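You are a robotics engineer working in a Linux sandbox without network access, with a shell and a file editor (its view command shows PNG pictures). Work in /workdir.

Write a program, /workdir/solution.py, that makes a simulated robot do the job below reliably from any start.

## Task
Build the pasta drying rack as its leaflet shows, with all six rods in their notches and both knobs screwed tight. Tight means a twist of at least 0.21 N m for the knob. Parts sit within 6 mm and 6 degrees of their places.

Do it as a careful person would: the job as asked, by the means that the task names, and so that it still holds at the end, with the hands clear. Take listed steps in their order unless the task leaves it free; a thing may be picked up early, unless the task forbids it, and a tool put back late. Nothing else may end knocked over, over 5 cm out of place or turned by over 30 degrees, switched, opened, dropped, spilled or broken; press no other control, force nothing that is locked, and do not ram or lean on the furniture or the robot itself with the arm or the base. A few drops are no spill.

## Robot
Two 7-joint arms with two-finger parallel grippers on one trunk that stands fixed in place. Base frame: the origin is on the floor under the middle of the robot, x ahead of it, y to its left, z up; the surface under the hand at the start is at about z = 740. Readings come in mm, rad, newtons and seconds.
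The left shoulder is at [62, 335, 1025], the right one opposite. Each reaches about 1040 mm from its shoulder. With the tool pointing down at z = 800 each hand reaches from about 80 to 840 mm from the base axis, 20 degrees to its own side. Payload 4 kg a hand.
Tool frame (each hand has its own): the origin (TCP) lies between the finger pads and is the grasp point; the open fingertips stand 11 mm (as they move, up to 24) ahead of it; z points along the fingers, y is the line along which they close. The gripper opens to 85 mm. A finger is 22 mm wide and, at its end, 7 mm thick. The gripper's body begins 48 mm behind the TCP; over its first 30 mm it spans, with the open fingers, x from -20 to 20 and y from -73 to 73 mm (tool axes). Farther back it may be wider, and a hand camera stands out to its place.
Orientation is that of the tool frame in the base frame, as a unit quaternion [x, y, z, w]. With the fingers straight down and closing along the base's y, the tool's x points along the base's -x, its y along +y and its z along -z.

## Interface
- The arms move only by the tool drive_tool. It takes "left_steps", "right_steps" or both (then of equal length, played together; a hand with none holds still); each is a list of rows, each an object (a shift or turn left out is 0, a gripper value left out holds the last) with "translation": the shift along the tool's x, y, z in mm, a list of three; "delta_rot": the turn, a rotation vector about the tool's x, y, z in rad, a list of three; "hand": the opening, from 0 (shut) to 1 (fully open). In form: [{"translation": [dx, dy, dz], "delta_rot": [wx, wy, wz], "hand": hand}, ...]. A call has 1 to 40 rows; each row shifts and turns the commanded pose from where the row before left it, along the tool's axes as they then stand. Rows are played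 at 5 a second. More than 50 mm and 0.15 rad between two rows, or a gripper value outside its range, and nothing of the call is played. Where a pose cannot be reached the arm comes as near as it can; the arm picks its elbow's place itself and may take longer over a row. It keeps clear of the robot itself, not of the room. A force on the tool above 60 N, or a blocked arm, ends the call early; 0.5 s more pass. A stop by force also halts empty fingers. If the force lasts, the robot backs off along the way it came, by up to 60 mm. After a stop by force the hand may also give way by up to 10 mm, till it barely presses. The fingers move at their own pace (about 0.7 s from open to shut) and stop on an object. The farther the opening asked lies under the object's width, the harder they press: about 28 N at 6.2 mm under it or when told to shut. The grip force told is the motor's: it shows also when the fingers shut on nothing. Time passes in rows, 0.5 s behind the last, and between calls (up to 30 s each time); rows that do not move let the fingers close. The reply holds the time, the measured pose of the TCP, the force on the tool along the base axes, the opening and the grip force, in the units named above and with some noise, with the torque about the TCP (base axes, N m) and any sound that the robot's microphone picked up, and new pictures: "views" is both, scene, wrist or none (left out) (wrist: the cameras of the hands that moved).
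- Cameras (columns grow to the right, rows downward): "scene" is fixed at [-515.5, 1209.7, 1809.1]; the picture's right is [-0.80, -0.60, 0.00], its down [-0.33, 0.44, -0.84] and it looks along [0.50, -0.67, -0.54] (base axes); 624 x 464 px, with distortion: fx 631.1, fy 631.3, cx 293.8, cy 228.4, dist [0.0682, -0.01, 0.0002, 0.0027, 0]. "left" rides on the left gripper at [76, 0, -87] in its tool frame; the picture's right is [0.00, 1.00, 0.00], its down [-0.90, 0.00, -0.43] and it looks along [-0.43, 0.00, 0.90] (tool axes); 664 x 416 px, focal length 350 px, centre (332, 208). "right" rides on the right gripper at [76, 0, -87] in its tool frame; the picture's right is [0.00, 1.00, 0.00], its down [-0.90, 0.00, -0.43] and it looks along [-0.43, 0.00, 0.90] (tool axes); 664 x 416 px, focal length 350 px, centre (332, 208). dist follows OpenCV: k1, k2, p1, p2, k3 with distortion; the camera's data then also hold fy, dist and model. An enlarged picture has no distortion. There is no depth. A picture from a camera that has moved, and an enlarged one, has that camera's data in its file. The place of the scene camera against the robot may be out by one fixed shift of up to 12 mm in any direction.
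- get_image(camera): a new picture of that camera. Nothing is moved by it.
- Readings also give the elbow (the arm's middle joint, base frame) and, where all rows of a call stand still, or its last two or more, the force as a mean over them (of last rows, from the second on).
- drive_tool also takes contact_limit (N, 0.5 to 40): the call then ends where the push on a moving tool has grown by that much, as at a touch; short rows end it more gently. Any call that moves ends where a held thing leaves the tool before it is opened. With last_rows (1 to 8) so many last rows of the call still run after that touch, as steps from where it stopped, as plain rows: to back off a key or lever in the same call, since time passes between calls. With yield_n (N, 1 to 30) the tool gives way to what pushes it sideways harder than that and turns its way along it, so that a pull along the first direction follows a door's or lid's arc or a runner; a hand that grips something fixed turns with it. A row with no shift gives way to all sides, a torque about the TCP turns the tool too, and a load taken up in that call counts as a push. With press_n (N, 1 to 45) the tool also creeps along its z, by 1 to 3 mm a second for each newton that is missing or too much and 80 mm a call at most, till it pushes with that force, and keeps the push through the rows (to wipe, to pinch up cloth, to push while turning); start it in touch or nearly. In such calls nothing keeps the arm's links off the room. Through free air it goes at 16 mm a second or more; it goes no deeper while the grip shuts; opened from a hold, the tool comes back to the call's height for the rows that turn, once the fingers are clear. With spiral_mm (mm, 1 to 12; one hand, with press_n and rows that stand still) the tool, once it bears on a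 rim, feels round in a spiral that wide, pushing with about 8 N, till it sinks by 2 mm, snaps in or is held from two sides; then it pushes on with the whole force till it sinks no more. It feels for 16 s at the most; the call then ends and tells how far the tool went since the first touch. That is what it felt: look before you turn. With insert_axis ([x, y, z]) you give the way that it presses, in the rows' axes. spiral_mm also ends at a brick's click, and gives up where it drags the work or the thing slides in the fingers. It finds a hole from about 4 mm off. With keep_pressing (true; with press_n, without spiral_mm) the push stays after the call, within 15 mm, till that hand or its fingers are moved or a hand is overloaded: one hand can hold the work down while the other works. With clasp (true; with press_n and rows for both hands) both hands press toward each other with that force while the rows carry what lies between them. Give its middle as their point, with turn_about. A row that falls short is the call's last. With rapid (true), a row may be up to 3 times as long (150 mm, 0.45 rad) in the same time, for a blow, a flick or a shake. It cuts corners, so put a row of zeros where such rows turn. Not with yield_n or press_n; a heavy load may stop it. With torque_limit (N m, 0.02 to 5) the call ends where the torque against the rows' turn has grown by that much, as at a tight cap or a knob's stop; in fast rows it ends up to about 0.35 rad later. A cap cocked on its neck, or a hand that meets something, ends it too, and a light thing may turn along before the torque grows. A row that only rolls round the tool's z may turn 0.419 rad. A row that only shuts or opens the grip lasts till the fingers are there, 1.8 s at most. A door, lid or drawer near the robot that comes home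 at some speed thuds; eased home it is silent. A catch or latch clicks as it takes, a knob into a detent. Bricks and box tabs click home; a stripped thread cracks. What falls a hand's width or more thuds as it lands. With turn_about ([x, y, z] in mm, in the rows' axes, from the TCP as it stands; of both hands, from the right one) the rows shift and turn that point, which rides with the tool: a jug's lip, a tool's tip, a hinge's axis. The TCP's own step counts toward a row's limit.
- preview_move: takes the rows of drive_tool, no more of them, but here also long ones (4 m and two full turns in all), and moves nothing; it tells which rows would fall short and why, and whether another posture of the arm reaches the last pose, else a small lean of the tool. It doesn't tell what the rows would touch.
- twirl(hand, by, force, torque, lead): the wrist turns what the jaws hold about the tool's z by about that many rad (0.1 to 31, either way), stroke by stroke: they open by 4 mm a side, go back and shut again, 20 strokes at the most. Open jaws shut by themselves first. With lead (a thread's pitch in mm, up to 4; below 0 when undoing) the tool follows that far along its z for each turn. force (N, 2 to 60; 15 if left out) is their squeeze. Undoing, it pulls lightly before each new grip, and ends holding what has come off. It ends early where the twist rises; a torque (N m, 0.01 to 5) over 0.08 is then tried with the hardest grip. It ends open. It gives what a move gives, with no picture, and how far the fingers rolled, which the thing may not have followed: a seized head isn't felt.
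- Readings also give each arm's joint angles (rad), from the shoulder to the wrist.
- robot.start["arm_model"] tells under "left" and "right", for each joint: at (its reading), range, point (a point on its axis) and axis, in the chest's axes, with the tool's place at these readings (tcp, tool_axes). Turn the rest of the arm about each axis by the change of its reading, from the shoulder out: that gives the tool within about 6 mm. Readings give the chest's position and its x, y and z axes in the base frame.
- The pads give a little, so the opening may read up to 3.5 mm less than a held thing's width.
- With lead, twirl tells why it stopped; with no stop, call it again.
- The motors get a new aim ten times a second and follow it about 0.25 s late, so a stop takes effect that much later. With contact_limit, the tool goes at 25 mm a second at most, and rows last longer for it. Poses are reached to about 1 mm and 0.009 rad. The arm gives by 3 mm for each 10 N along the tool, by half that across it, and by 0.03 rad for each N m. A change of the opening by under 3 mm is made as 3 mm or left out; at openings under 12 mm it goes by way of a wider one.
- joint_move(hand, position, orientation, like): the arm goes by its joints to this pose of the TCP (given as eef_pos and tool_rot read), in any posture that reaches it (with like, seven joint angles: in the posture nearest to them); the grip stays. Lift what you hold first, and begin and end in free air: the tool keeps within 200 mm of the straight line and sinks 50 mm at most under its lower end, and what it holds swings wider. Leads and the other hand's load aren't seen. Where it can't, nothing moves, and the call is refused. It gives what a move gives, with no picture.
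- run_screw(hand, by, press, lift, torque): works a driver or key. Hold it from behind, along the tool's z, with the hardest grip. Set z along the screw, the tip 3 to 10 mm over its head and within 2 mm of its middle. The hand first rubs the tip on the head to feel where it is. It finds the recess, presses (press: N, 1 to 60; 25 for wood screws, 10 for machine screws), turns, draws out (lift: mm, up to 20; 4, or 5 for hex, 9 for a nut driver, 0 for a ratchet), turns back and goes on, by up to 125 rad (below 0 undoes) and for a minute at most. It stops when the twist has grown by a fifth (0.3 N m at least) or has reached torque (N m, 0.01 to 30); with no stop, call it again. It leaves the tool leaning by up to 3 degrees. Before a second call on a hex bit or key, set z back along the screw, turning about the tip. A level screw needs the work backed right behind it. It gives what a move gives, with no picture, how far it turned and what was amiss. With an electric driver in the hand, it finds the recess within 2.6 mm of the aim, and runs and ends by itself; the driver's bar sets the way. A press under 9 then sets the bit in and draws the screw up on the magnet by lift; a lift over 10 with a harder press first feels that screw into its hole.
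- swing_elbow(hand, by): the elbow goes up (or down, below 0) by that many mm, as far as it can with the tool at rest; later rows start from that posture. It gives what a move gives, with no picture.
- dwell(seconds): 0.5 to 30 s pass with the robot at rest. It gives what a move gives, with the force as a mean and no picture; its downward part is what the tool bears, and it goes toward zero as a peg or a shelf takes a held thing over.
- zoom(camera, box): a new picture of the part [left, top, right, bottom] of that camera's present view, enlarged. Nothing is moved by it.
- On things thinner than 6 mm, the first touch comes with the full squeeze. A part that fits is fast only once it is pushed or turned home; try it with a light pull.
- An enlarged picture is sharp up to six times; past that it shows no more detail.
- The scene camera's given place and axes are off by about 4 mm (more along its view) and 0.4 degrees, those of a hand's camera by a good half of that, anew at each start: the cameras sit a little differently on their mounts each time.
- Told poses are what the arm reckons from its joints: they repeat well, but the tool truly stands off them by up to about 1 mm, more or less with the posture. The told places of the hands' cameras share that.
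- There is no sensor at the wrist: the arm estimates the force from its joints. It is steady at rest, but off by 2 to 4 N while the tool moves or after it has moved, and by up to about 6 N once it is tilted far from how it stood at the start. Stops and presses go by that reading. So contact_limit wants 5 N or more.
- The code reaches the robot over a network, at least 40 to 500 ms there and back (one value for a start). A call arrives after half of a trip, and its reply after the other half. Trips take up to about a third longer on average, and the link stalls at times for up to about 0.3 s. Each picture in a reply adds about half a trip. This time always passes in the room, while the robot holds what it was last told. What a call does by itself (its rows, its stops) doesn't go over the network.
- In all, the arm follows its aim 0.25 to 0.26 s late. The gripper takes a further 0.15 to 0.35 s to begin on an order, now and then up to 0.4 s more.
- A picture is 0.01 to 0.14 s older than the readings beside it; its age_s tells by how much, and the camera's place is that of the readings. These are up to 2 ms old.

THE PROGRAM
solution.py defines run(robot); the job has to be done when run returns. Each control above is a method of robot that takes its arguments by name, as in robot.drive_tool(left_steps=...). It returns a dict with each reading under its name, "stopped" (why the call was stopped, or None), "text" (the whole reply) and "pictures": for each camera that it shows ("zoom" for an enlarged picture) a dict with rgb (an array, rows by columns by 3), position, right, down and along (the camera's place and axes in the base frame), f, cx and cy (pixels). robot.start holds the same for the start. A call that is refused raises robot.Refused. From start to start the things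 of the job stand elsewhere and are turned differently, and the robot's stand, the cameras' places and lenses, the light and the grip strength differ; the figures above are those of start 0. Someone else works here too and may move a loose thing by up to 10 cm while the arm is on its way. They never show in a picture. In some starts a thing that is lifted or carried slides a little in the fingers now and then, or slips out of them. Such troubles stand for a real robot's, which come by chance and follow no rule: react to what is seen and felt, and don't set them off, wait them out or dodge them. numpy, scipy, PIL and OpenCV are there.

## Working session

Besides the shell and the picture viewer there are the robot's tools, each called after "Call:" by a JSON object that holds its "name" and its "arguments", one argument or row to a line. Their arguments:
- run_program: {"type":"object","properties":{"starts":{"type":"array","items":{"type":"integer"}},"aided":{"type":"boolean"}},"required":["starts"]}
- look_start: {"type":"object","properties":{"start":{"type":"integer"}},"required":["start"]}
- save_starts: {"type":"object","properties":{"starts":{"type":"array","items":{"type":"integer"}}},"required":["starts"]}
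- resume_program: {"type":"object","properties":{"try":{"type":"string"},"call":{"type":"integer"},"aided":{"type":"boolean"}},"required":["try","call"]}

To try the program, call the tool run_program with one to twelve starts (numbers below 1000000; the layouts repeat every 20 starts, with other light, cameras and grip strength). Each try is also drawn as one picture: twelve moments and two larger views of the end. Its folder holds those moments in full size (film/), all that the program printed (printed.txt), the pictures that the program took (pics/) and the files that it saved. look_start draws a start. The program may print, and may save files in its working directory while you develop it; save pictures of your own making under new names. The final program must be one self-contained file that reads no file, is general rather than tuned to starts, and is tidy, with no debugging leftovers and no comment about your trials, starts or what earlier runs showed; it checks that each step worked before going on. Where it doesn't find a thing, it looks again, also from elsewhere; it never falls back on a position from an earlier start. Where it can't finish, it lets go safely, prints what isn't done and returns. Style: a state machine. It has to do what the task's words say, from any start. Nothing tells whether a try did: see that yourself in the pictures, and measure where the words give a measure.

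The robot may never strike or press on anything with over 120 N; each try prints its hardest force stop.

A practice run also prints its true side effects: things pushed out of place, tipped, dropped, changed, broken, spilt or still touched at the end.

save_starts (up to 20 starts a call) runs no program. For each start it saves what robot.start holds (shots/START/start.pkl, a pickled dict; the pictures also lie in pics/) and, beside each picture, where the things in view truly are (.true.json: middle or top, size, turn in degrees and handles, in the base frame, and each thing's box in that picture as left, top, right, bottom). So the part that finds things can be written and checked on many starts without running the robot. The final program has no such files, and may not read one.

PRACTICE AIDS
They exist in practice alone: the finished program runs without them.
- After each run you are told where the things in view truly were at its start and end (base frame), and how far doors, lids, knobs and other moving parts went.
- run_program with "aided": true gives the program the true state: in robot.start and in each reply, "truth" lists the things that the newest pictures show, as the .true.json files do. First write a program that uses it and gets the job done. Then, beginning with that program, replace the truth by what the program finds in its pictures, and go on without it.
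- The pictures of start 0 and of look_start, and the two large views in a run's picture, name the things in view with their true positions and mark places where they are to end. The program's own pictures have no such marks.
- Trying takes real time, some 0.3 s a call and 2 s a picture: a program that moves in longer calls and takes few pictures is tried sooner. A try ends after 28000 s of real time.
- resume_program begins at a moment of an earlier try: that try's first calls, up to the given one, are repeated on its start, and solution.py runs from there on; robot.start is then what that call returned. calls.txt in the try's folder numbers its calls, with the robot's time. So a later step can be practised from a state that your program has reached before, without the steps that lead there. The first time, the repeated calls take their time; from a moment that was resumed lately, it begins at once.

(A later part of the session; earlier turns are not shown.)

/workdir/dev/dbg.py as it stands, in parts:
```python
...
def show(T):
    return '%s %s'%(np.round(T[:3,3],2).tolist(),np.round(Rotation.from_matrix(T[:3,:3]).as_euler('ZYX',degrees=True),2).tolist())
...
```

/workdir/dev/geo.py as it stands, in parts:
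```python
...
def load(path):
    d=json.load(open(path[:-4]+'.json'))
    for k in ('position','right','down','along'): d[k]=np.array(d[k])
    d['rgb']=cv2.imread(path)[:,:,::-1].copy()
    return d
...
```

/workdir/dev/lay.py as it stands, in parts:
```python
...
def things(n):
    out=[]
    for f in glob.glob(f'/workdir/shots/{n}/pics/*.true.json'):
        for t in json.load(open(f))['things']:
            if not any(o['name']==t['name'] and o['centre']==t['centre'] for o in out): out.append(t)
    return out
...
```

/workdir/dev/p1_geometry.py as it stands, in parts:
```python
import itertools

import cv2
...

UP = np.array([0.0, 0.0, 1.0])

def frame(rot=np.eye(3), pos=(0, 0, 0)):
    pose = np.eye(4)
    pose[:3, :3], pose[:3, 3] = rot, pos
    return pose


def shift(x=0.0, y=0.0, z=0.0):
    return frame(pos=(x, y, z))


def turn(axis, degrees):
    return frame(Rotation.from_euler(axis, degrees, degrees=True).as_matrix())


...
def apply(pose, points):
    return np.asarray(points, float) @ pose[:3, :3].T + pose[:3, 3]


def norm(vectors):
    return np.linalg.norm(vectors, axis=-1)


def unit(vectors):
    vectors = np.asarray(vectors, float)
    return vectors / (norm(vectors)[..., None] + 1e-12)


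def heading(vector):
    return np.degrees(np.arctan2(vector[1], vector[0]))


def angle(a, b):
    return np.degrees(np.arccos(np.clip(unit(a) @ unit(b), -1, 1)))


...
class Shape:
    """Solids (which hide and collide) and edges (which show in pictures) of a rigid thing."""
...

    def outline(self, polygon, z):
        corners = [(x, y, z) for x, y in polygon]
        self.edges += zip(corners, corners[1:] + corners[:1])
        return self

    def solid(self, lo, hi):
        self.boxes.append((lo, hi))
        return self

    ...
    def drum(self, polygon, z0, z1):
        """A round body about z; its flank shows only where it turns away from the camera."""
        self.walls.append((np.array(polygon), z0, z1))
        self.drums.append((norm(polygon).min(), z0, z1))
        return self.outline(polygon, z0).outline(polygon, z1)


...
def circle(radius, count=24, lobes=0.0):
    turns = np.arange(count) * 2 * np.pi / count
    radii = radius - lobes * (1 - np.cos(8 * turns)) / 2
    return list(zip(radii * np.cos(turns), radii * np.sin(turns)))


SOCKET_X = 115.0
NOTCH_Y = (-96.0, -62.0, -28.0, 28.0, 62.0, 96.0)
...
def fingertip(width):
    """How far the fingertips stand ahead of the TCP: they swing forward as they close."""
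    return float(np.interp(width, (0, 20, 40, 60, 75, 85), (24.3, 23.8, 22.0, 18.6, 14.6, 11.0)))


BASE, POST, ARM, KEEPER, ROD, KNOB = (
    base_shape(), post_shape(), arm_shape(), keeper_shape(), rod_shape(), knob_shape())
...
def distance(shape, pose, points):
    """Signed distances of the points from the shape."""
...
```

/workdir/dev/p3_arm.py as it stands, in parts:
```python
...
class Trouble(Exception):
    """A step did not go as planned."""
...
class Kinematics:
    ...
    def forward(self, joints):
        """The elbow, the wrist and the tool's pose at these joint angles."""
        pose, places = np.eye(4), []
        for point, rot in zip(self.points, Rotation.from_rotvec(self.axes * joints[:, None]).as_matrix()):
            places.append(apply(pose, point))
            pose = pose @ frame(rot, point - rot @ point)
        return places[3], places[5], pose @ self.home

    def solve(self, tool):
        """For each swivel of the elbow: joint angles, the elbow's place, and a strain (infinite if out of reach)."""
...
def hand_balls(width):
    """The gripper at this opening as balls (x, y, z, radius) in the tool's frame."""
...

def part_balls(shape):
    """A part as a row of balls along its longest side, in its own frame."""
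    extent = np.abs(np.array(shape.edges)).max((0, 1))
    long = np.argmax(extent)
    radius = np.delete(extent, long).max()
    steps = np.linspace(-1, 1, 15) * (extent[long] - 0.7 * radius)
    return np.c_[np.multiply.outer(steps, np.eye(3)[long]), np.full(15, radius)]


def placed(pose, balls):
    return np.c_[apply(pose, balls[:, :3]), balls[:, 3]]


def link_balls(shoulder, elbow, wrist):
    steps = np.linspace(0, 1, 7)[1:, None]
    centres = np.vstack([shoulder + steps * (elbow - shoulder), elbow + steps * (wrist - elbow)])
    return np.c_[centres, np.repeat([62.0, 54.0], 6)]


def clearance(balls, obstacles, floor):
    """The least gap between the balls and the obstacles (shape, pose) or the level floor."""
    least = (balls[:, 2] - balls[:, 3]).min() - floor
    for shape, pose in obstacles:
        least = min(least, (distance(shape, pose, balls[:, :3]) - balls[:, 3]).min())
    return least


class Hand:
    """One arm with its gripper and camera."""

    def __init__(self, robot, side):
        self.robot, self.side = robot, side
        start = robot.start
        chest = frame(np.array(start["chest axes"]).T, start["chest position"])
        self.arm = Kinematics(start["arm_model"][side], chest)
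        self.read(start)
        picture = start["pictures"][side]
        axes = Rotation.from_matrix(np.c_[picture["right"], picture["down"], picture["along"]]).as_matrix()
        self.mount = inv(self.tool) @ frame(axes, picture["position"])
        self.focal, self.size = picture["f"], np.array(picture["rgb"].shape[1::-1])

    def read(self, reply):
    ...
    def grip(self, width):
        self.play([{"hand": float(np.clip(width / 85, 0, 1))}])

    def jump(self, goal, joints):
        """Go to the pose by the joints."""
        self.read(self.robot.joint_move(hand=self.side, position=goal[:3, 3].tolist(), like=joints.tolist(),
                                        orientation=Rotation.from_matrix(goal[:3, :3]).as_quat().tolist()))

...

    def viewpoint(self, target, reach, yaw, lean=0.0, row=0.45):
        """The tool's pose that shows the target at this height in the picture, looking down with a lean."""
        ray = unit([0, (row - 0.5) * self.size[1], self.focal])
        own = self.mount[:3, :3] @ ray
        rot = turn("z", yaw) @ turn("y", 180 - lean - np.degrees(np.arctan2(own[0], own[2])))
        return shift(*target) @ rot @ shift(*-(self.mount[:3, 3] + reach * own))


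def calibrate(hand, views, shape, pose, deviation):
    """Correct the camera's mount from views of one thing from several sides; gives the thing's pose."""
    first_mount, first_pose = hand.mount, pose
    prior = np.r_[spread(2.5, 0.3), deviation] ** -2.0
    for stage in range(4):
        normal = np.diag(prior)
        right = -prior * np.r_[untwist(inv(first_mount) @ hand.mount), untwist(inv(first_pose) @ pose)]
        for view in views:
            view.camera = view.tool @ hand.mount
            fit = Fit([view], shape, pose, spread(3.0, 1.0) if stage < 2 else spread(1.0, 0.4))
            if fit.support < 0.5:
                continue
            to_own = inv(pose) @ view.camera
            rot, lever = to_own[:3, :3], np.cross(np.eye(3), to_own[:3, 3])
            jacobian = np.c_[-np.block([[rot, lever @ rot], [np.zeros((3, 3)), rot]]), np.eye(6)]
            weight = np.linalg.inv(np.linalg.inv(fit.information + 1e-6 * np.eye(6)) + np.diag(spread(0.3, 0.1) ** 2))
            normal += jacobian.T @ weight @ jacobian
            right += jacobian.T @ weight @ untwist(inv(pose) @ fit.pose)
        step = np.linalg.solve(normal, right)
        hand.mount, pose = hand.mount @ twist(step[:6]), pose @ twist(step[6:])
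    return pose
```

View /workdir/dev/m1.png

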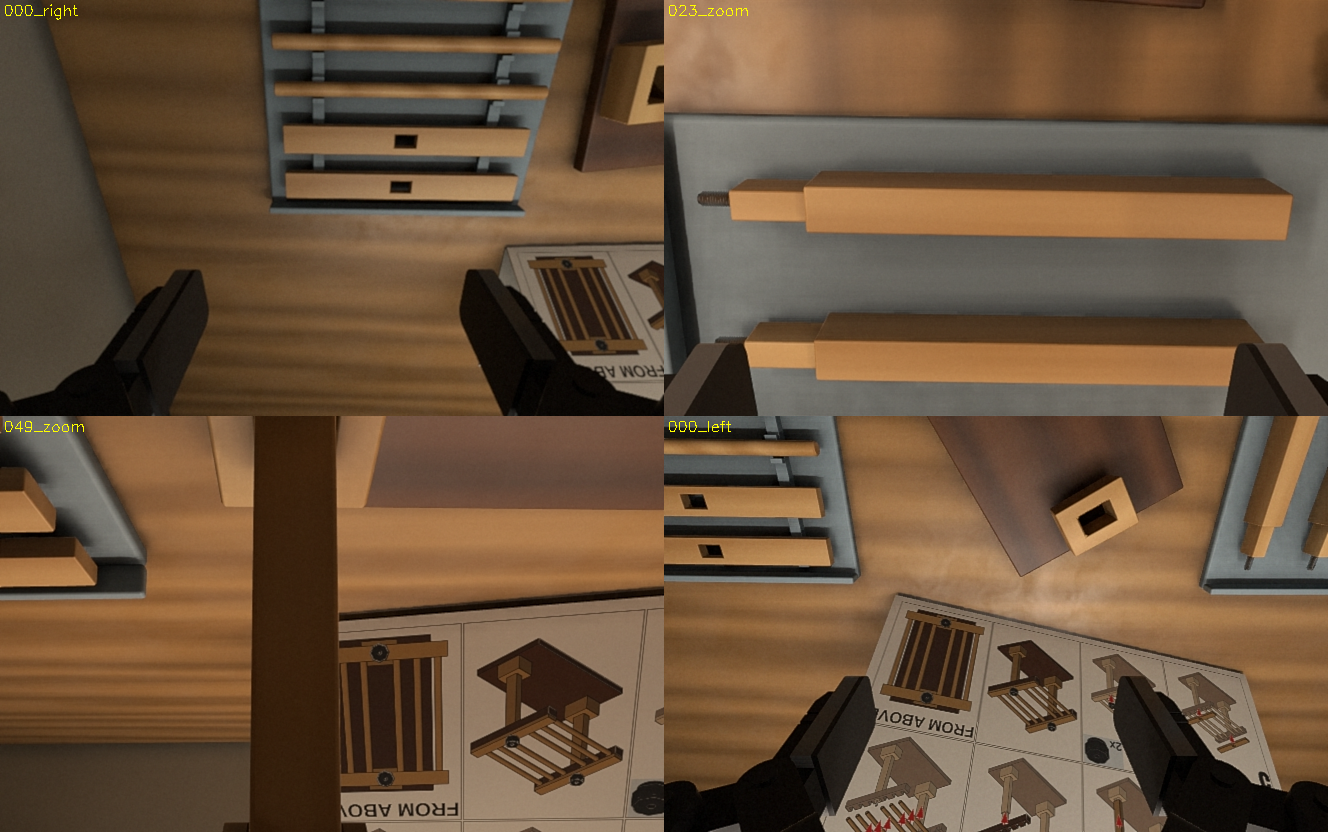

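```bash
cd /workdir; python3 - <<'E'
import re
s=open('dev/p1_geometry.py').read()
s=s.replace("import itertools\n","import enum\nimport itertools\nfrom dataclasses import dataclass\n")
s=s.replace('''    def outline(self, polygon, z):
        corners''','''    @property
    def corners(self):
        return np.array(self.edges, float)[:, 0]

    @property
    def extent(self):
        return np.abs(self.corners).max(0)

    def outline(self, polygon, z):
        corners''')
s=s.replace("UP = np.array([0.0, 0.0, 1.0])","X, Y, UP = np.eye(3)")
open('dev/p1_geometry.py','w').write(s)
s=open('dev/p2_vision.py').read()
s=s.replace('''        extent = np.abs(np.array(shape.edges)).max((0, 1))
        reach = float(np.clip(2 * norm(np.r_[deviation[:3], np.cross(np.diag(extent), deviation[3:]).ravel()]) / 1.5,
                              2.0, 24.0))
''','''        sway = np.cross(np.diag(shape.extent), deviation[3:]).ravel()
        reach = float(np.clip(1.35 * norm(np.r_[deviation[:3], sway]), 2.0, 24.0))
''')
open('dev/p2_vision.py','w').write(s)
s=open('dev/p3_arm.py').read()
a=s.index('def part_balls'); b=s.index('def placed')
s=s[:a]+'''def part_balls(shape):
    """A part as a row of balls along its longest side, in its own frame."""
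    long = np.argmax(shape.extent)
    radius = np.delete(shape.extent, long).max()
    steps = np.linspace(-1, 1, 15) * max(shape.extent[long] - radius, 0)
    return np.c_[np.multiply.outer(steps, np.eye(3)[long]), np.full(15, radius)]


'''+s[b:]
a=s.index('def clearance'); b=s.index('class Hand')
s=s[:a]+'''def clearance(balls, obstacles):
    """The gap between each ball and the nearest of the obstacles (shape, pose)."""
    least = np.full(balls.shape[:-1], 1e3)
    for shape, pose in obstacles:
        least = np.minimum(least, distance(shape, pose, balls[..., :3]) - balls[..., 3])
    return least


'''+s[b:]
a=s.index('    def viewpoint'); b=s.index('def calibrate')
s=s[:a]+'''    def viewpoint(self, target, reach, yaw, lean=0.0, bearing=0.0, row=0.45):
        """The tool's pose that shows the target at this height in the picture, from a camera that stands
        off the vertical by lean degrees toward the bearing."""
        own = self.mount[:3, :3] @ unit([0, (row - 0.5) * self.size[1], self.focal])
        rot = (turn("z", bearing) @ turn("y", lean) @ turn("z", yaw - bearing)
               @ turn("y", 180 - np.degrees(np.arctan2(own[0], own[2]))))
        return shift(*target) @ rot @ shift(*-(self.mount[:3, 3] + reach * own))


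'''+s[b:]
s=s.replace('''        self.read(start)
        picture''','''        self.load = None
        self.read(start)
        picture''')
open('dev/p3_arm.py','w').write(s)
E
cat > dev/p4_parts.py <<'E'


# ----------------------------------------------------------------------------
# The parts: how they are held, how they rest and where they belong
# ----------------------------------------------------------------------------

TABLE_Z = 740.0
TRAY_Z = 750.0
BASE_HEIGHT = 54.0
FINGER_HALF_WIDTH = 11.0
KNOB_FLATS = 29.8


@dataclass(eq=False)
class Grasp:
    """The tool's pose in a part's frame, the width between the pads and how little it is liked."""
    tool: np.ndarray
    width: float
    cost: float
    seats: bool = True

    @property
    def opening(self):
        return self.width + 11.0


def pinch(tip, approach, across, width, cost, seats=True):
    tool = frame(np.c_[np.cross(across, approach), across, approach], tip - fingertip(width) * approach)
    return Grasp(tool, width, cost, seats)


def bar_grasps(shape, faces, tilts, toe, middle=0.0, offset=0.0, best_tilt=0.0):
    """Grasps across a bar from these faces, leaning along it, with the fingertips toe mm short of the far face."""
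    along = np.eye(3)[np.argmax(shape.extent)]
    half = np.rint(shape.extent)
    grasps = []
    for face, tilt, flip in itertools.product(faces, tilts, (1, -1)):
        cos, sin = np.cos(np.radians(tilt)), np.sin(np.radians(tilt))
        approach, across = -cos * face - sin * along, flip * np.cross(along, face)
        camera_side = np.sign(np.cross(across, approach) @ along)
        tip = (middle + offset * camera_side) * along + face * (toe - half @ abs(face) + FINGER_HALF_WIDTH * abs(sin))
        cost = abs(tilt - best_tilt) / 12 + (2.0 if best_tilt and camera_side > 0 else 0.0)
        grasps.append(pinch(tip, approach, across, 2 * half @ abs(across), cost))
    return grasps


def knob_grasps():
    """Grasps on two pairs of lobes: from the head to screw it on, and from all round to turn it over."""
    grasps = []
    for phase, tilt in itertools.product(np.arange(22.5, 360, 45), range(-165, 181, 15)):
        rot = (turn("z", phase) @ turn("y", tilt))[:3, :3]
        depth = 7.0 if tilt == 0 else 6.0 if abs(tilt) % 90 == 0 else 3.0
        grasps.append(pinch(3 * UP - depth * rot[:, 2], -rot[:, 2], rot[:, 1], KNOB_FLATS, 0.0, tilt == 0))
    return grasps


@dataclass(eq=False)
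class Kind:
    """A sort of part.

    twins: turns after which it fits its place as before; rests: its poses on a level top;
    entry: how far it sinks from first meeting its place to sitting in it; nose: its points that go in first.
    """
    name: str
    shape: Shape
    grasps: list
    twins: list
    rests: list
    entry: float
    nose: list


def resting(shape, *turns):
    return [shift(z=-np.round(apply(rot, shape.corners)[:, 2].min())) @ rot for rot in turns]


LEVEL = np.eye(4)
HALF_TURNS = [LEVEL, turn("z", 180)]
POSTS = Kind("post", POST, bar_grasps(POST, (X, -X, Y, -Y), range(0, 66, 5), 3.0, middle=-10.0, best_tilt=40.0),
             HALF_TURNS, resting(POST, turn("x", 90), turn("x", -90), turn("y", 90), turn("y", -90)),
             36.0, [(0, 0, -112)])
ARMS = Kind("notched arm", ARM, bar_grasps(ARM, (UP, -UP, X, -X), range(-45, 46, 15), 3.0),
            [LEVEL], resting(ARM, LEVEL, turn("x", 90), turn("x", -90)),
            44.0, [(0, -10, -11), (0, 10, -11)])
RODS = Kind("rod", ROD, bar_grasps(ROD, (Y,), range(-30, 31, 10), -1.5, offset=42.0),
            [LEVEL, turn("y", 180)], resting(ROD, turn("x", 90)),
            12.0, [(0, 0, -110), (0, 0, 110)])
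KEEPERS = Kind("keeper strip", KEEPER, bar_grasps(KEEPER, (UP,), range(-30, 31, 10), 1.5),
               HALF_TURNS, resting(KEEPER, LEVEL),
               22.0, [(0, -10, -5), (0, 10, -5)])
KNOBS = Kind("knob", KNOB, knob_grasps(),
             [turn("z", yaw) for yaw in range(0, 360, 45)],
             resting(KNOB, LEVEL, *[turn("y", 90) @ turn("z", phase) for phase in np.arange(22.5, 360, 45)]),
             12.0, [(0, 0, -10)])
KINDS = (POSTS, ARMS, RODS, KEEPERS, KNOBS)


@dataclass(eq=False)
class Part:
    """A part and where it was last seen."""
    kind: Kind
    pose: np.ndarray

    @property
    def body(self):
        return self.kind.shape, self.pose

    @property
    def corners(self):
        return apply(self.pose, self.kind.shape.corners)

    def normalise(self):
        """Of the poses that look alike, take the one whose own top is uppermost."""
        up = self.pose[2, :3]
        if self.kind is RODS:
            self.pose = self.pose @ turn("z", heading(up) - 90)
        elif self.kind is KEEPERS and up[2] < 0:
            self.pose = self.pose @ turn("y", 180)


@dataclass(eq=False)
class Slot:
    """A place in the rack, in the base's frame. Places of one step may be filled in any order."""
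    step: int
    kind: Kind
    pose: np.ndarray
    end: int = 0
    part: Part = None


def rack_slots():
    """The leaflet's steps. The rods go in from the middle outward, which keeps the loose arms balanced."""
    slots = []
    for step, kind, height in ((0, POSTS, 76), (1, ARMS, 155), (5, KEEPERS, 171), (6, KNOBS, 186)):
        slots += [Slot(step, kind, turn("z", 180 * end) @ shift(-SOCKET_X, 0, height), end) for end in (0, 1)]
    for y in NOTCH_Y:
        slots.append(Slot(2 + int(abs(y) // 34), RODS, shift(0, y, 160) @ turn("z", 90) @ turn("x", 90)))
    return sorted(slots, key=lambda slot: slot.step)
E
cat > dev/p5_plan.py <<'E'


# ----------------------------------------------------------------------------
# The workplace: what stands where, ways through it, and choosing grasps
# ----------------------------------------------------------------------------

BACK_OFF = 70.0
TRAVEL_MARGIN = 30.0


def room_shape():
    """The robot's own column and the side wall."""
    return Shape("room").solid((-300, -80, 0), (110, 80, 2000)).solid((-300, -900, 0), (1500, -550, 2000))


ROOM = room_shape()
PEDESTAL = Shape("pedestal").drum(circle(75), -320, 60)


@dataclass
class Access:
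    """A way for a hand to hold a part at some pose."""
    hand: Hand
    grasp: Grasp
    pose: np.ndarray
    joints: np.ndarray
    cost: float


class Workplace:
    """What is known of the things on the table, and moves that keep clear of them."""

    def __init__(self, robot):
        self.robot = robot
        self.hands = [Hand(robot, "left"), Hand(robot, "right")]
        self.base, self.leaflet = None, None
        self.loose, self.spots = [], []
        self.slots = rack_slots()

    @property
    def built(self):
        return [slot.part for slot in self.slots if slot.part]

    def bodies(self, without=None):
        """The base and the parts that are in no hand, as (shape, pose)."""
        base = [] if self.base is None else [(BASE, self.base)]
        return base + [part.body for part in self.loose + self.built if part is not without]

    def obstacles(self, without=None):
        return self.bodies(without) + [(ROOM, LEVEL)] + ([self.leaflet] if self.leaflet else [])

    def other(self, hand):
        return self.hands[hand is self.hands[0]]

    def gaps(self, hand, postures, width=None, without=None):
        """The least gap between the arm, with what it holds, and anything else, in each posture."""
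        own = hand_balls(hand.width if width is None else width)
        if hand.load:
            own = np.vstack([own, placed(hand.load.held, part_balls(hand.load.kind.shape))])
        balls = []
        for joints in postures:
            elbow, wrist, tool = hand.arm.forward(joints)
            balls.append(np.vstack([placed(tool, own), link_balls(hand.arm.shoulder, elbow, wrist)]))
        balls = np.array(balls)
        least = np.minimum(clearance(balls, self.obstacles(without)), balls[..., 2] - balls[..., 3] - TRAY_Z).min(1)
        pedestals = [(PEDESTAL, shift(*each.arm.shoulder)) for each in self.hands]
        return np.minimum(least, clearance(balls[:, :len(own)], pedestals).min(1) + TRAVEL_MARGIN / 2)

    def posture(self, hand, tool, margin=TRAVEL_MARGIN):
        """The easiest clear posture for a pose in free air, and its cost; None if there is none."""
        joints, _, strain = hand.arm.solve(tool)
        strain = strain + 0.25 * np.abs(joints - hand.joints).max(1)
        order = [k for k in np.argsort(strain)[:8] if np.isfinite(strain[k])]
        for k, room in zip(order, self.gaps(hand, joints[order]) if order else ()):
            if room > margin:
                return joints[k], strain[k]
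        return None

    def detours(self, hand, joints):
        """Postures near this one that stand higher or farther back."""
        tool = hand.arm.forward(joints)[2]
        found = [joints]
        for pose in ([shift(z=rise) @ tool for rise in (60, 130, 210, 300)]
                     + [shift(z=rise) @ tool @ shift(z=-130) for rise in (0, 130)]):
            options, _, strain = hand.arm.solve(pose)
            strain = 0.2 * strain + np.abs(options - joints).max(1)
            if strain.min() < 2.0:
                found.append(options[np.argmin(strain)])
        return found + [joints - lift * np.eye(7)[1] for lift in (0.3, 0.6)]

    def route(self, hand, goal):
        """The shortest chain of postures to the goal whose straight joint paths keep clear."""
        outs, ins = self.detours(hand, hand.joints), self.detours(hand, goal)
        ends = np.minimum(self.gaps(hand, [hand.joints, goal]) - 3, TRAVEL_MARGIN)
        checked = {}

        def clear(a, b):
            if (id(a), id(b)) not in checked:
                path = np.linspace(a, b, int(np.abs(b - a).max() / 0.05) + 2)
                away = [np.abs(path - end).max(1) for end in (outs[0], goal)]
                needed = np.minimum(TRAVEL_MARGIN, np.minimum(ends[0] + 50 * away[0], ends[1] + 50 * away[1]))
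                checked[id(a), id(b)] = (self.gaps(hand, path) >= needed).all()
            return checked[id(a), id(b)]

        chains = [[outs[0]] + [a] * (a is not outs[0]) + [b] * (b is not goal) + [goal] for a in outs for b in ins]
        for chain in sorted(chains, key=lambda chain: (np.abs(np.diff(chain, axis=0)).max(1) + 0.3).sum()):
            if all(clear(a, b) for a, b in zip(chain, chain[1:])):
                return chain
        raise Trouble(f"no clear way for the {hand.side} arm")

    def travel(self, hand, tool, joints=None):
        """Take the tool through free air to a pose, after the other arm has made room."""
        if joints is None:
            found = self.posture(hand, tool, 5.0)
            if found is None:
                raise Trouble(f"a pose is out of the {hand.side} arm's reach")
            joints = found[0]
        else:
            options, _, strain = hand.arm.solve(tool)
            if not np.isfinite(strain).any():
                raise Trouble(f"a pose is out of the {hand.side} arm's reach")
            joints = options[np.argmin(np.where(np.isfinite(strain), norm(options - joints), np.inf))]
        self.park(self.other(hand))
        self.follow(hand, tool, joints)

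    def follow(self, hand, tool, joints):
        chain = self.route(hand, joints)
        stations = [q for a, b in zip(chain, chain[1:]) for q in np.linspace(a, b, int(np.abs(b - a).max() / 2) + 2)[1:]]
        for station in stations[:-1]:
            hand.jump(hand.arm.forward(station)[2], station)
        hand.jump(tool, joints)

    def park(self, hand):
        """Put an idle arm up and out to its own side."""
        place = hand.arm.shoulder + ((300, 270, 130) if hand.side == "left" else (330, -70, 130))
        if norm(hand.tool[:3, 3] - place) > 20:
            tools = [shift(*place) @ turn("z", yaw) @ turn("y", 180) for yaw in range(0, 360, 30)]
            options = [(found[1], k, found[0]) for k, tool in enumerate(tools) if (found := self.posture(hand, tool))]
            if not options:
                raise Trouble(f"no room to rest the {hand.side} arm")
            _, k, joints = min(options)
            self.follow(hand, tools[k], joints)

    def vantages(self, hand, target, reach, yaws=range(0, 360, 30), leans=(0,), bearings=(0,)):
        """The reachable ones of these poses to look at the target from, easiest first: (cost, tool, joints)."""
        options = []
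        for yaw, lean, bearing in itertools.product(yaws, leans, bearings):
            tool = hand.viewpoint(target, reach, yaw, lean, bearing)
            if found := self.posture(hand, tool):
                options.append((found[1], tool, found[0]))
        return sorted(options, key=lambda option: option[0])

    def access(self, hand, kind, grasp, pose, rise, without=None):
        """Can the hand hold a part at this pose, leave along its fingers, and stand higher by rise with it?"""
        tool = pose @ grasp.tool
        if tool[2, 2] > -0.3:
            return None
        tools = [tool, tool @ shift(z=-BACK_OFF), shift(z=rise) @ tool]
        solutions = []
        for each in tools:
            solutions.append(hand.arm.solve(each))
            if not np.isfinite(solutions[-1][2]).any():
                return None
        joints = np.array([solution[0] for solution in solutions])
        strain = np.max([solution[2] for solution in solutions], 0)
        strain[np.abs(joints - joints[0]).max((0, 2)) > 1.0] = np.inf
        if not np.isfinite(strain).any():
            return None

        obstacles = self.obstacles(without)
        own = hand_balls(grasp.opening)
        balls = np.array([placed(each, own) for each in tools])
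        fingers = own[:, 3] < 8
        bottom = apply(pose, kind.shape.corners)[:, 2].min()
        floor = np.where(fingers, min(bottom - 4, TRAY_Z), TRAY_Z + 4)
        room = clearance(balls, obstacles) - np.where(fingers, 0.5, 5.0)
        pedestals = [(PEDESTAL, shift(*each.arm.shoulder)) for each in self.hands]
        if min(room.min(), (balls[..., 2] - balls[..., 3] - floor).min(), clearance(balls, pedestals).min()) < 0:
            return None
        tightness = 2.0 / (1 + room[:, fingers].min()) + 10.0 / (5 + room[:, ~fingers].min())
        for k in np.argsort(strain)[:5]:
            links = np.array([link_balls(hand.arm.shoulder, solution[1][k], each[:3, 3] - hand.arm.wrist * each[:3, 2])
                              for solution, each in zip(solutions, tools)])
            if np.isfinite(strain[k]) and clearance(links, obstacles).min() > 20:
                return Access(hand, grasp, pose, joints[0, k], strain[k] + tightness + grasp.cost / 2)
        return None

    def accesses(self, kind, poses, rise, pairs, without=None):
        """The best access to any of the poses for each of the pairs (hand, grasp) that has one."""
        found = {}
        for (hand, grasp), pose in itertools.product(pairs, poses):
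            access = self.access(hand, kind, grasp, pose, rise, without)
            if access and ((hand, grasp) not in found or access.cost < found[hand, grasp].cost):
                found[hand, grasp] = access
        return found

    def seat_accesses(self, slot, pairs, without=None):
        poses = [self.base @ slot.pose @ twin for twin in slot.kind.twins]
        return self.accesses(slot.kind, poses, slot.kind.entry + 35, [pair for pair in pairs if pair[1].seats], without)

    def pick_accesses(self, part, barred=()):
        pairs = [pair for pair in itertools.product(self.hands, part.kind.grasps) if pair not in barred]
        return self.accesses(part.kind, [part.pose], BACK_OFF, pairs, part)

    def direct_plan(self, parts, slots, barred=()):
        """The cheapest (part, access at it, slot, access there) that needs no change of grip."""
        plans = []
        picks = {part: self.pick_accesses(part, barred) for part in parts}
        pairs = list(dict.fromkeys(pair for found in picks.values() for pair in found))
        for slot in slots:
            seats = self.seat_accesses(slot, pairs)
            plans += [(part, found[pair], slot, seats[pair])
                      for part, found in picks.items() for pair in found if pair in seats]
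        return min(plans, key=lambda plan: plan[1].cost + plan[3].cost, default=None)

    def free_rests(self, part):
        """Poses in which the part could be laid down, at the places that the posts have left free."""
        obstacles = self.obstacles(part)
        balls = part_balls(part.kind.shape)
        poses = [spot @ turn("z", yaw) @ rest
                 for spot in self.spots for yaw in range(0, 360, 45) for rest in part.kind.rests]
        return [pose for pose in poses if clearance(placed(pose, balls), obstacles).min() > 12]

    def regrasp_plan(self, part, slots, barred=()):
        """The first leg of the cheapest chain of picking up and laying down that ends in one of the slots."""
        kind = part.kind
        pairs = list(itertools.product(self.hands, kind.grasps))
        to_go = {}
        for slot in slots:
            for pair, access in self.seat_accesses(slot, pairs, part).items():
                to_go[pair] = min(to_go.get(pair, np.inf), access.cost)
        picks = self.pick_accesses(part, barred)
        rests = [self.accesses(kind, [pose], BACK_OFF, pairs, part) for pose in self.free_rests(part)]
        for depth in range(3):
            onward = [min((to_go[pair] + found[pair].cost for pair in found if pair in to_go), default=np.inf)
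                      for found in rests]
            plans = [(cost + picks[pair].cost + found[pair].cost, picks[pair], found[pair])
                     for cost, found in zip(onward, rests) if np.isfinite(cost) for pair in found if pair in picks]
            if plans:
                _, pick, rest = min(plans, key=lambda plan: plan[0])
                return part, pick, None, rest
            for cost, found in zip(onward, rests):
                for pair, access in found.items():
                    to_go[pair] = min(to_go.get(pair, np.inf), cost + access.cost)
        return None
E
cat > dev/t6.py <<'E'
import pickle,numpy as np,time,glob,sys
for f in sorted(glob.glob('dev/p[1-5]_*.py'))+['dev/dbg.py']: exec(open(f).read())
sys.path.insert(0,'dev'); from lay import things
LEAF=Shape('leaf').solid((-210,-96,0),(210,96,30)).solid((-210,-60,0),(210,96,130)).solid((-210,0,0),(210,96,265))
def tpose(t):
    c=shift(*t['centre'])@turn('z',t['yaw'])
    n=t['name']
    if n=='post': return Part(POSTS,c@turn('x',90))
    if n=='notched arm': return Part(ARMS,c)
    if n=='rod': return Part(RODS,c@turn('z',90)@turn('x',90))
    if n=='keeper strip': return Part(KEEPERS,c)
    if n=='knob': return Part(KNOBS,c@turn('y',90 if t['tilt']>60 else 0)@turn('z',22.5))
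def world(n):
    class R: start=pickle.load(open(f'shots/{n}/start.pkl','rb'))
    W=Workplace(R)
    for t in things(n):
        if t['name']=='rack base': W.base=shift(*t['centre'][:2],794)@turn('z',t['yaw'])
        elif 'leaflet' in t['name']: W.leaflet=(LEAF,shift(*t['centre'][:2],740)@turn('z',t['yaw']))
        elif tpose(t): W.loose.append(tpose(t))
    return W
if __name__=='__main__':
  for n in map(int,sys.argv[1:]):
    W=world(n); out=[]; t0=time.time()
    while True:
        todo=[s for s in W.slots if not s.part]
        if not todo: break
        slots=[s for s in todo if s.step==todo[0].step]; parts=[p for p in W.loose if p.kind is slots[0].kind]
        if not parts: break
        t=time.time(); plan=W.direct_plan(parts,slots)
        if plan is None:
            plan=W.regrasp_plan(parts[0],slots)
            if plan is None: out.append('FAIL '+slots[0].kind.name); slots[0].part=parts[0]; W.loose.remove(parts[0]); continue
        part,a,slot,b=plan
        tl=lambda a:angle((a.pose@a.grasp.tool)[:3,2],-UP)
        out.append('%s%s:%s%d/%d(%.0f)'%('' if slot else '*',part.kind.name[:2],a.hand.side[0],round(tl(a)),round(tl(b)),a.cost+b.cost)+('' if time.time()-t<3 else ' %ds'%(time.time()-t)))
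        if part.kind is POSTS: W.spots.append(shift(*part.pose[:2,3],750)@turn('z',heading(part.pose[:3,2])+90))
        part.pose=b.pose
        if slot: slot.part=part; W.loose.remove(part)
    print(n,' '.join(out),'%.0fs'%(time.time()-t0),flush=True)
E
timeout 560 python3 dev/t6.py 0 1 2 3 4 5
```

```text
0 po:l35/55(2) *po:l30/30(2) 6s po:r35/55(2) no:l0/0(1) no:l0/0(1) ro:l0/0(1) ro:l0/0(1) ro:l0/0(1) ro:l0/0(1) ro:l10/10(2) ro:l10/10(2) ke:r0/0(1) ke:r0/0(1) kn:r0/0(1) *kn:l45/45(0) 58s kn:l0/0(1) 72s
1 FAIL post FAIL post no:l0/0(1) no:l0/0(1) ro:l0/0(1) ro:r0/0(1) ro:l0/0(1) ro:l0/0(1) ro:l0/0(1) ro:l0/0(1) ke:r0/0(1) ke:l0/0(1) kn:l0/0(2) FAIL knob 12s
2 FAIL post FAIL post no:l0/0(0) no:l0/0(1) ro:l0/0(1) ro:l0/0(1) ro:l0/0(1) ro:l0/0(1) ro:l0/0(1) ro:l0/0(1) ke:r0/0(1) ke:l10/10(1) FAIL knob FAIL knob 13s
3 FAIL post FAIL post no:l0/0(1) no:l0/0(2) ro:l0/0(1) ro:r0/0(1) ro:l0/0(1) ro:l0/0(1) ro:l0/0(1) ro:l0/0(1) ke:l0/0(1) ke:l0/0(1) FAIL knob FAIL knob 11s
4 po:l35/55(2) po:l30/60(3) no:l0/0(1) no:l0/0(1) ro:r0/0(1) ro:l0/0(1) ro:l0/0(1) ro:l0/0(1) ro:l0/0(1) ro:l0/0(1) ke:l0/0(1) ke:r0/0(1) *kn:l30/30(0) 30s kn:l0/0(1) *kn:l45/45(1) 27s *kn:l45/45(1) 25s kn:l0/0(1) 93s
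5 po:l30/60(3) FAIL post no:l0/0(0) no:l0/0(1) ro:l0/0(1) ro:l0/0(1) ro:l0/0(1) ro:l0/0(1) ro:l0/0(1) ro:l0/0(1) ke:r0/0(1) ke:l0/0(1) kn:l0/0(1) *kn:l60/60(2) 14s *kn:l0/0(1) 16s *kn:l30/60(1) 12s kn:l0/0(1) 50s
```

```bash
cd /workdir; cat > dev/t7.py <<'E'
exec(open('dev/t6.py').read().split("if __name__")[0])
for n in (1,5,0):
  W=world(n); L=W.hands[0]
  for part in [p for p in W.loose if p.kind is POSTS]:
    print(n,show(part.pose),[(round(angle((part.pose@g.tool)[:3,2],-UP)),int(g.tool[2,0]>0),h.side[0]) for (h,g) in W.pick_accesses(part)])
  for slot in W.slots[:2]:
    print(' slot',show(W.base@slot.pose),[(round(angle(g.tool[:3,2],-UP)),int(g.tool[2,0]>0),h.side[0]) for (h,g) in W.seat_accesses(slot,[(L,g) for g in POSTS.grasps if abs(g.width-18)<1 and g.tool[1,2]<0])])
E
python3 dev/t7.py
```

```text
1 [446.0, 355.0, 764.0] [90.0, 0.0, 90.0] [(0, 1, 'l'), (0, 0, 'l'), (5, 1, 'l'), (5, 0, 'l'), (10, 1, 'l'), (10, 0, 'l'), (15, 1, 'l'), (15, 0, 'l'), (20, 1, 'l'), (20, 0, 'l'), (25, 1, 'l'), (25, 0, 'l'), (30, 1, 'l'), (30, 0, 'l'), (35, 1, 'l'), (35, 0, 'l'), (40, 1, 'l'), (40, 0, 'l')]
1 [446.0, 417.0, 764.0] [90.0, 0.0, 90.0] [(0, 1, 'l'), (0, 0, 'l'), (5, 1, 'l'), (5, 0, 'l'), (10, 1, 'l'), (10, 0, 'l'), (15, 1, 'l'), (15, 0, 'l'), (20, 1, 'l'), (20, 0, 'l'), (25, 1, 'l'), (25, 0, 'l'), (30, 1, 'l'), (30, 0, 'l'), (35, 1, 'l'), (35, 0, 'l'), (40, 1, 'l'), (40, 0, 'l')]
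 slot [412.99, 236.93, 870.0] [-88.0, 0.0, 0.0] [(40, 1, 'l'), (40, 0, 'l'), (35, 1, 'l'), (35, 0, 'l'), (30, 1, 'l'), (30, 0, 'l'), (25, 1, 'l'), (25, 0, 'l')]
 slot [421.01, 7.07, 870.0] [92.0, 0.0, 0.0] [(35, 1, 'l'), (35, 0, 'l'), (30, 1, 'l'), (30, 0, 'l'), (25, 1, 'l'), (25, 0, 'l')]
5 [496.0, 305.0, 764.0] [90.0, 0.0, 90.0] [(0, 1, 'l'), (0, 0, 'l'), (5, 1, 'l'), (5, 0, 'l'), (10, 1, 'l'), (10, 0, 'l'), (15, 1, 'l'), (15, 0, 'l'), (20, 1, 'l'), (20, 0, 'l'), (25, 1, 'l'), (25, 0, 'l'), (30, 1, 'l'), (30, 0, 'l')]
5 [496.0, 367.0, 764.0] [90.0, 0.0, 90.0] [(0, 1, 'l'), (0, 0, 'l'), (5, 1, 'l'), (5, 0, 'l'), (10, 1, 'l'), (10, 0, 'l'), (15, 1, 'l'), (15, 0, 'l'), (20, 1, 'l'), (20, 0, 'l'), (25, 1, 'l'), (25, 0, 'l'), (30, 1, 'l'), (30, 0, 'l'), (35, 1, 'l'), (35, 0, 'l')]
 slot [554.98, 158.62, 870.0] [-163.0, 0.0, 0.0] [(70, 1, 'l'), (70, 0, 'l'), (65, 1, 'l'), (65, 0, 'l'), (60, 1, 'l'), (60, 0, 'l'), (55, 1, 'l'), (55, 0, 'l'), (50, 1, 'l'), (50, 0, 'l'), (45, 1, 'l'), (45, 0, 'l'), (40, 1, 'l'), (40, 0, 'l'), (35, 1, 'l'), (35, 0, 'l'), (30, 1, 'l'), (30, 0, 'l'), (25, 1, 'l'), (25, 0, 'l')]
 slot [335.02, 91.38, 870.0] [17.0, 0.0, 0.0] [(45, 0, 'l'), (40, 0, 'l'), (35, 0, 'l'), (30, 0, 'l'), (25, 1, 'l'), (25, 0, 'l')]
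0 [446.0, 255.0, 764.0] [90.0, 0.0, 90.0] [(0, 1, 'l'), (0, 0, 'l'), (5, 1, 'l'), (5, 0, 'l'), (10, 1, 'l'), (10, 0, 'l'), (15, 1, 'l'), (15, 0, 'l'), (20, 1, 'l'), (20, 0, 'l'), (25, 1, 'l'), (25, 0, 'l'), (30, 1, 'l'), (30, 0, 'l'), (35, 1, 'l'), (35, 0, 'l'), (0, 1, 'r'), (0, 0, 'r')]
0 [446.0, 317.0, 764.0] [90.0, 0.0, 90.0] [(0, 1, 'l'), (0, 0, 'l'), (5, 1, 'l'), (5, 0, 'l'), (10, 1, 'l'), (10, 0, 'l'), (15, 1, 'l'), (15, 0, 'l'), (20, 1, 'l'), (20, 0, 'l'), (25, 1, 'l'), (25, 0, 'l'), (30, 1, 'l'), (30, 0, 'l'), (35, 1, 'l'), (35, 0, 'l'), (40, 1, 'l'), (40, 0, 'l')]
 slot [514.58, 66.82, 870.0] [-166.0, 0.0, 0.0] [(70, 1, 'l'), (70, 0, 'l'), (65, 1, 'l'), (65, 0, 'l'), (60, 1, 'l'), (60, 0, 'l'), (55, 1, 'l'), (55, 0, 'l'), (50, 1, 'l'), (50, 0, 'l'), (45, 1, 'l'), (45, 0, 'l'), (40, 1, 'l'), (40, 0, 'l'), (35, 1, 'l'), (35, 0, 'l'), (30, 1, 'l'), (30, 0, 'l'), (25, 1, 'l'), (25, 0, 'l')]
 slot [291.42, 11.18, 870.0] [14.0, 0.0, 0.0] [(35, 0, 'l'), (30, 1, 'l'), (30, 0, 'l'), (25, 1, 'l'), (25, 0, 'l')]
```

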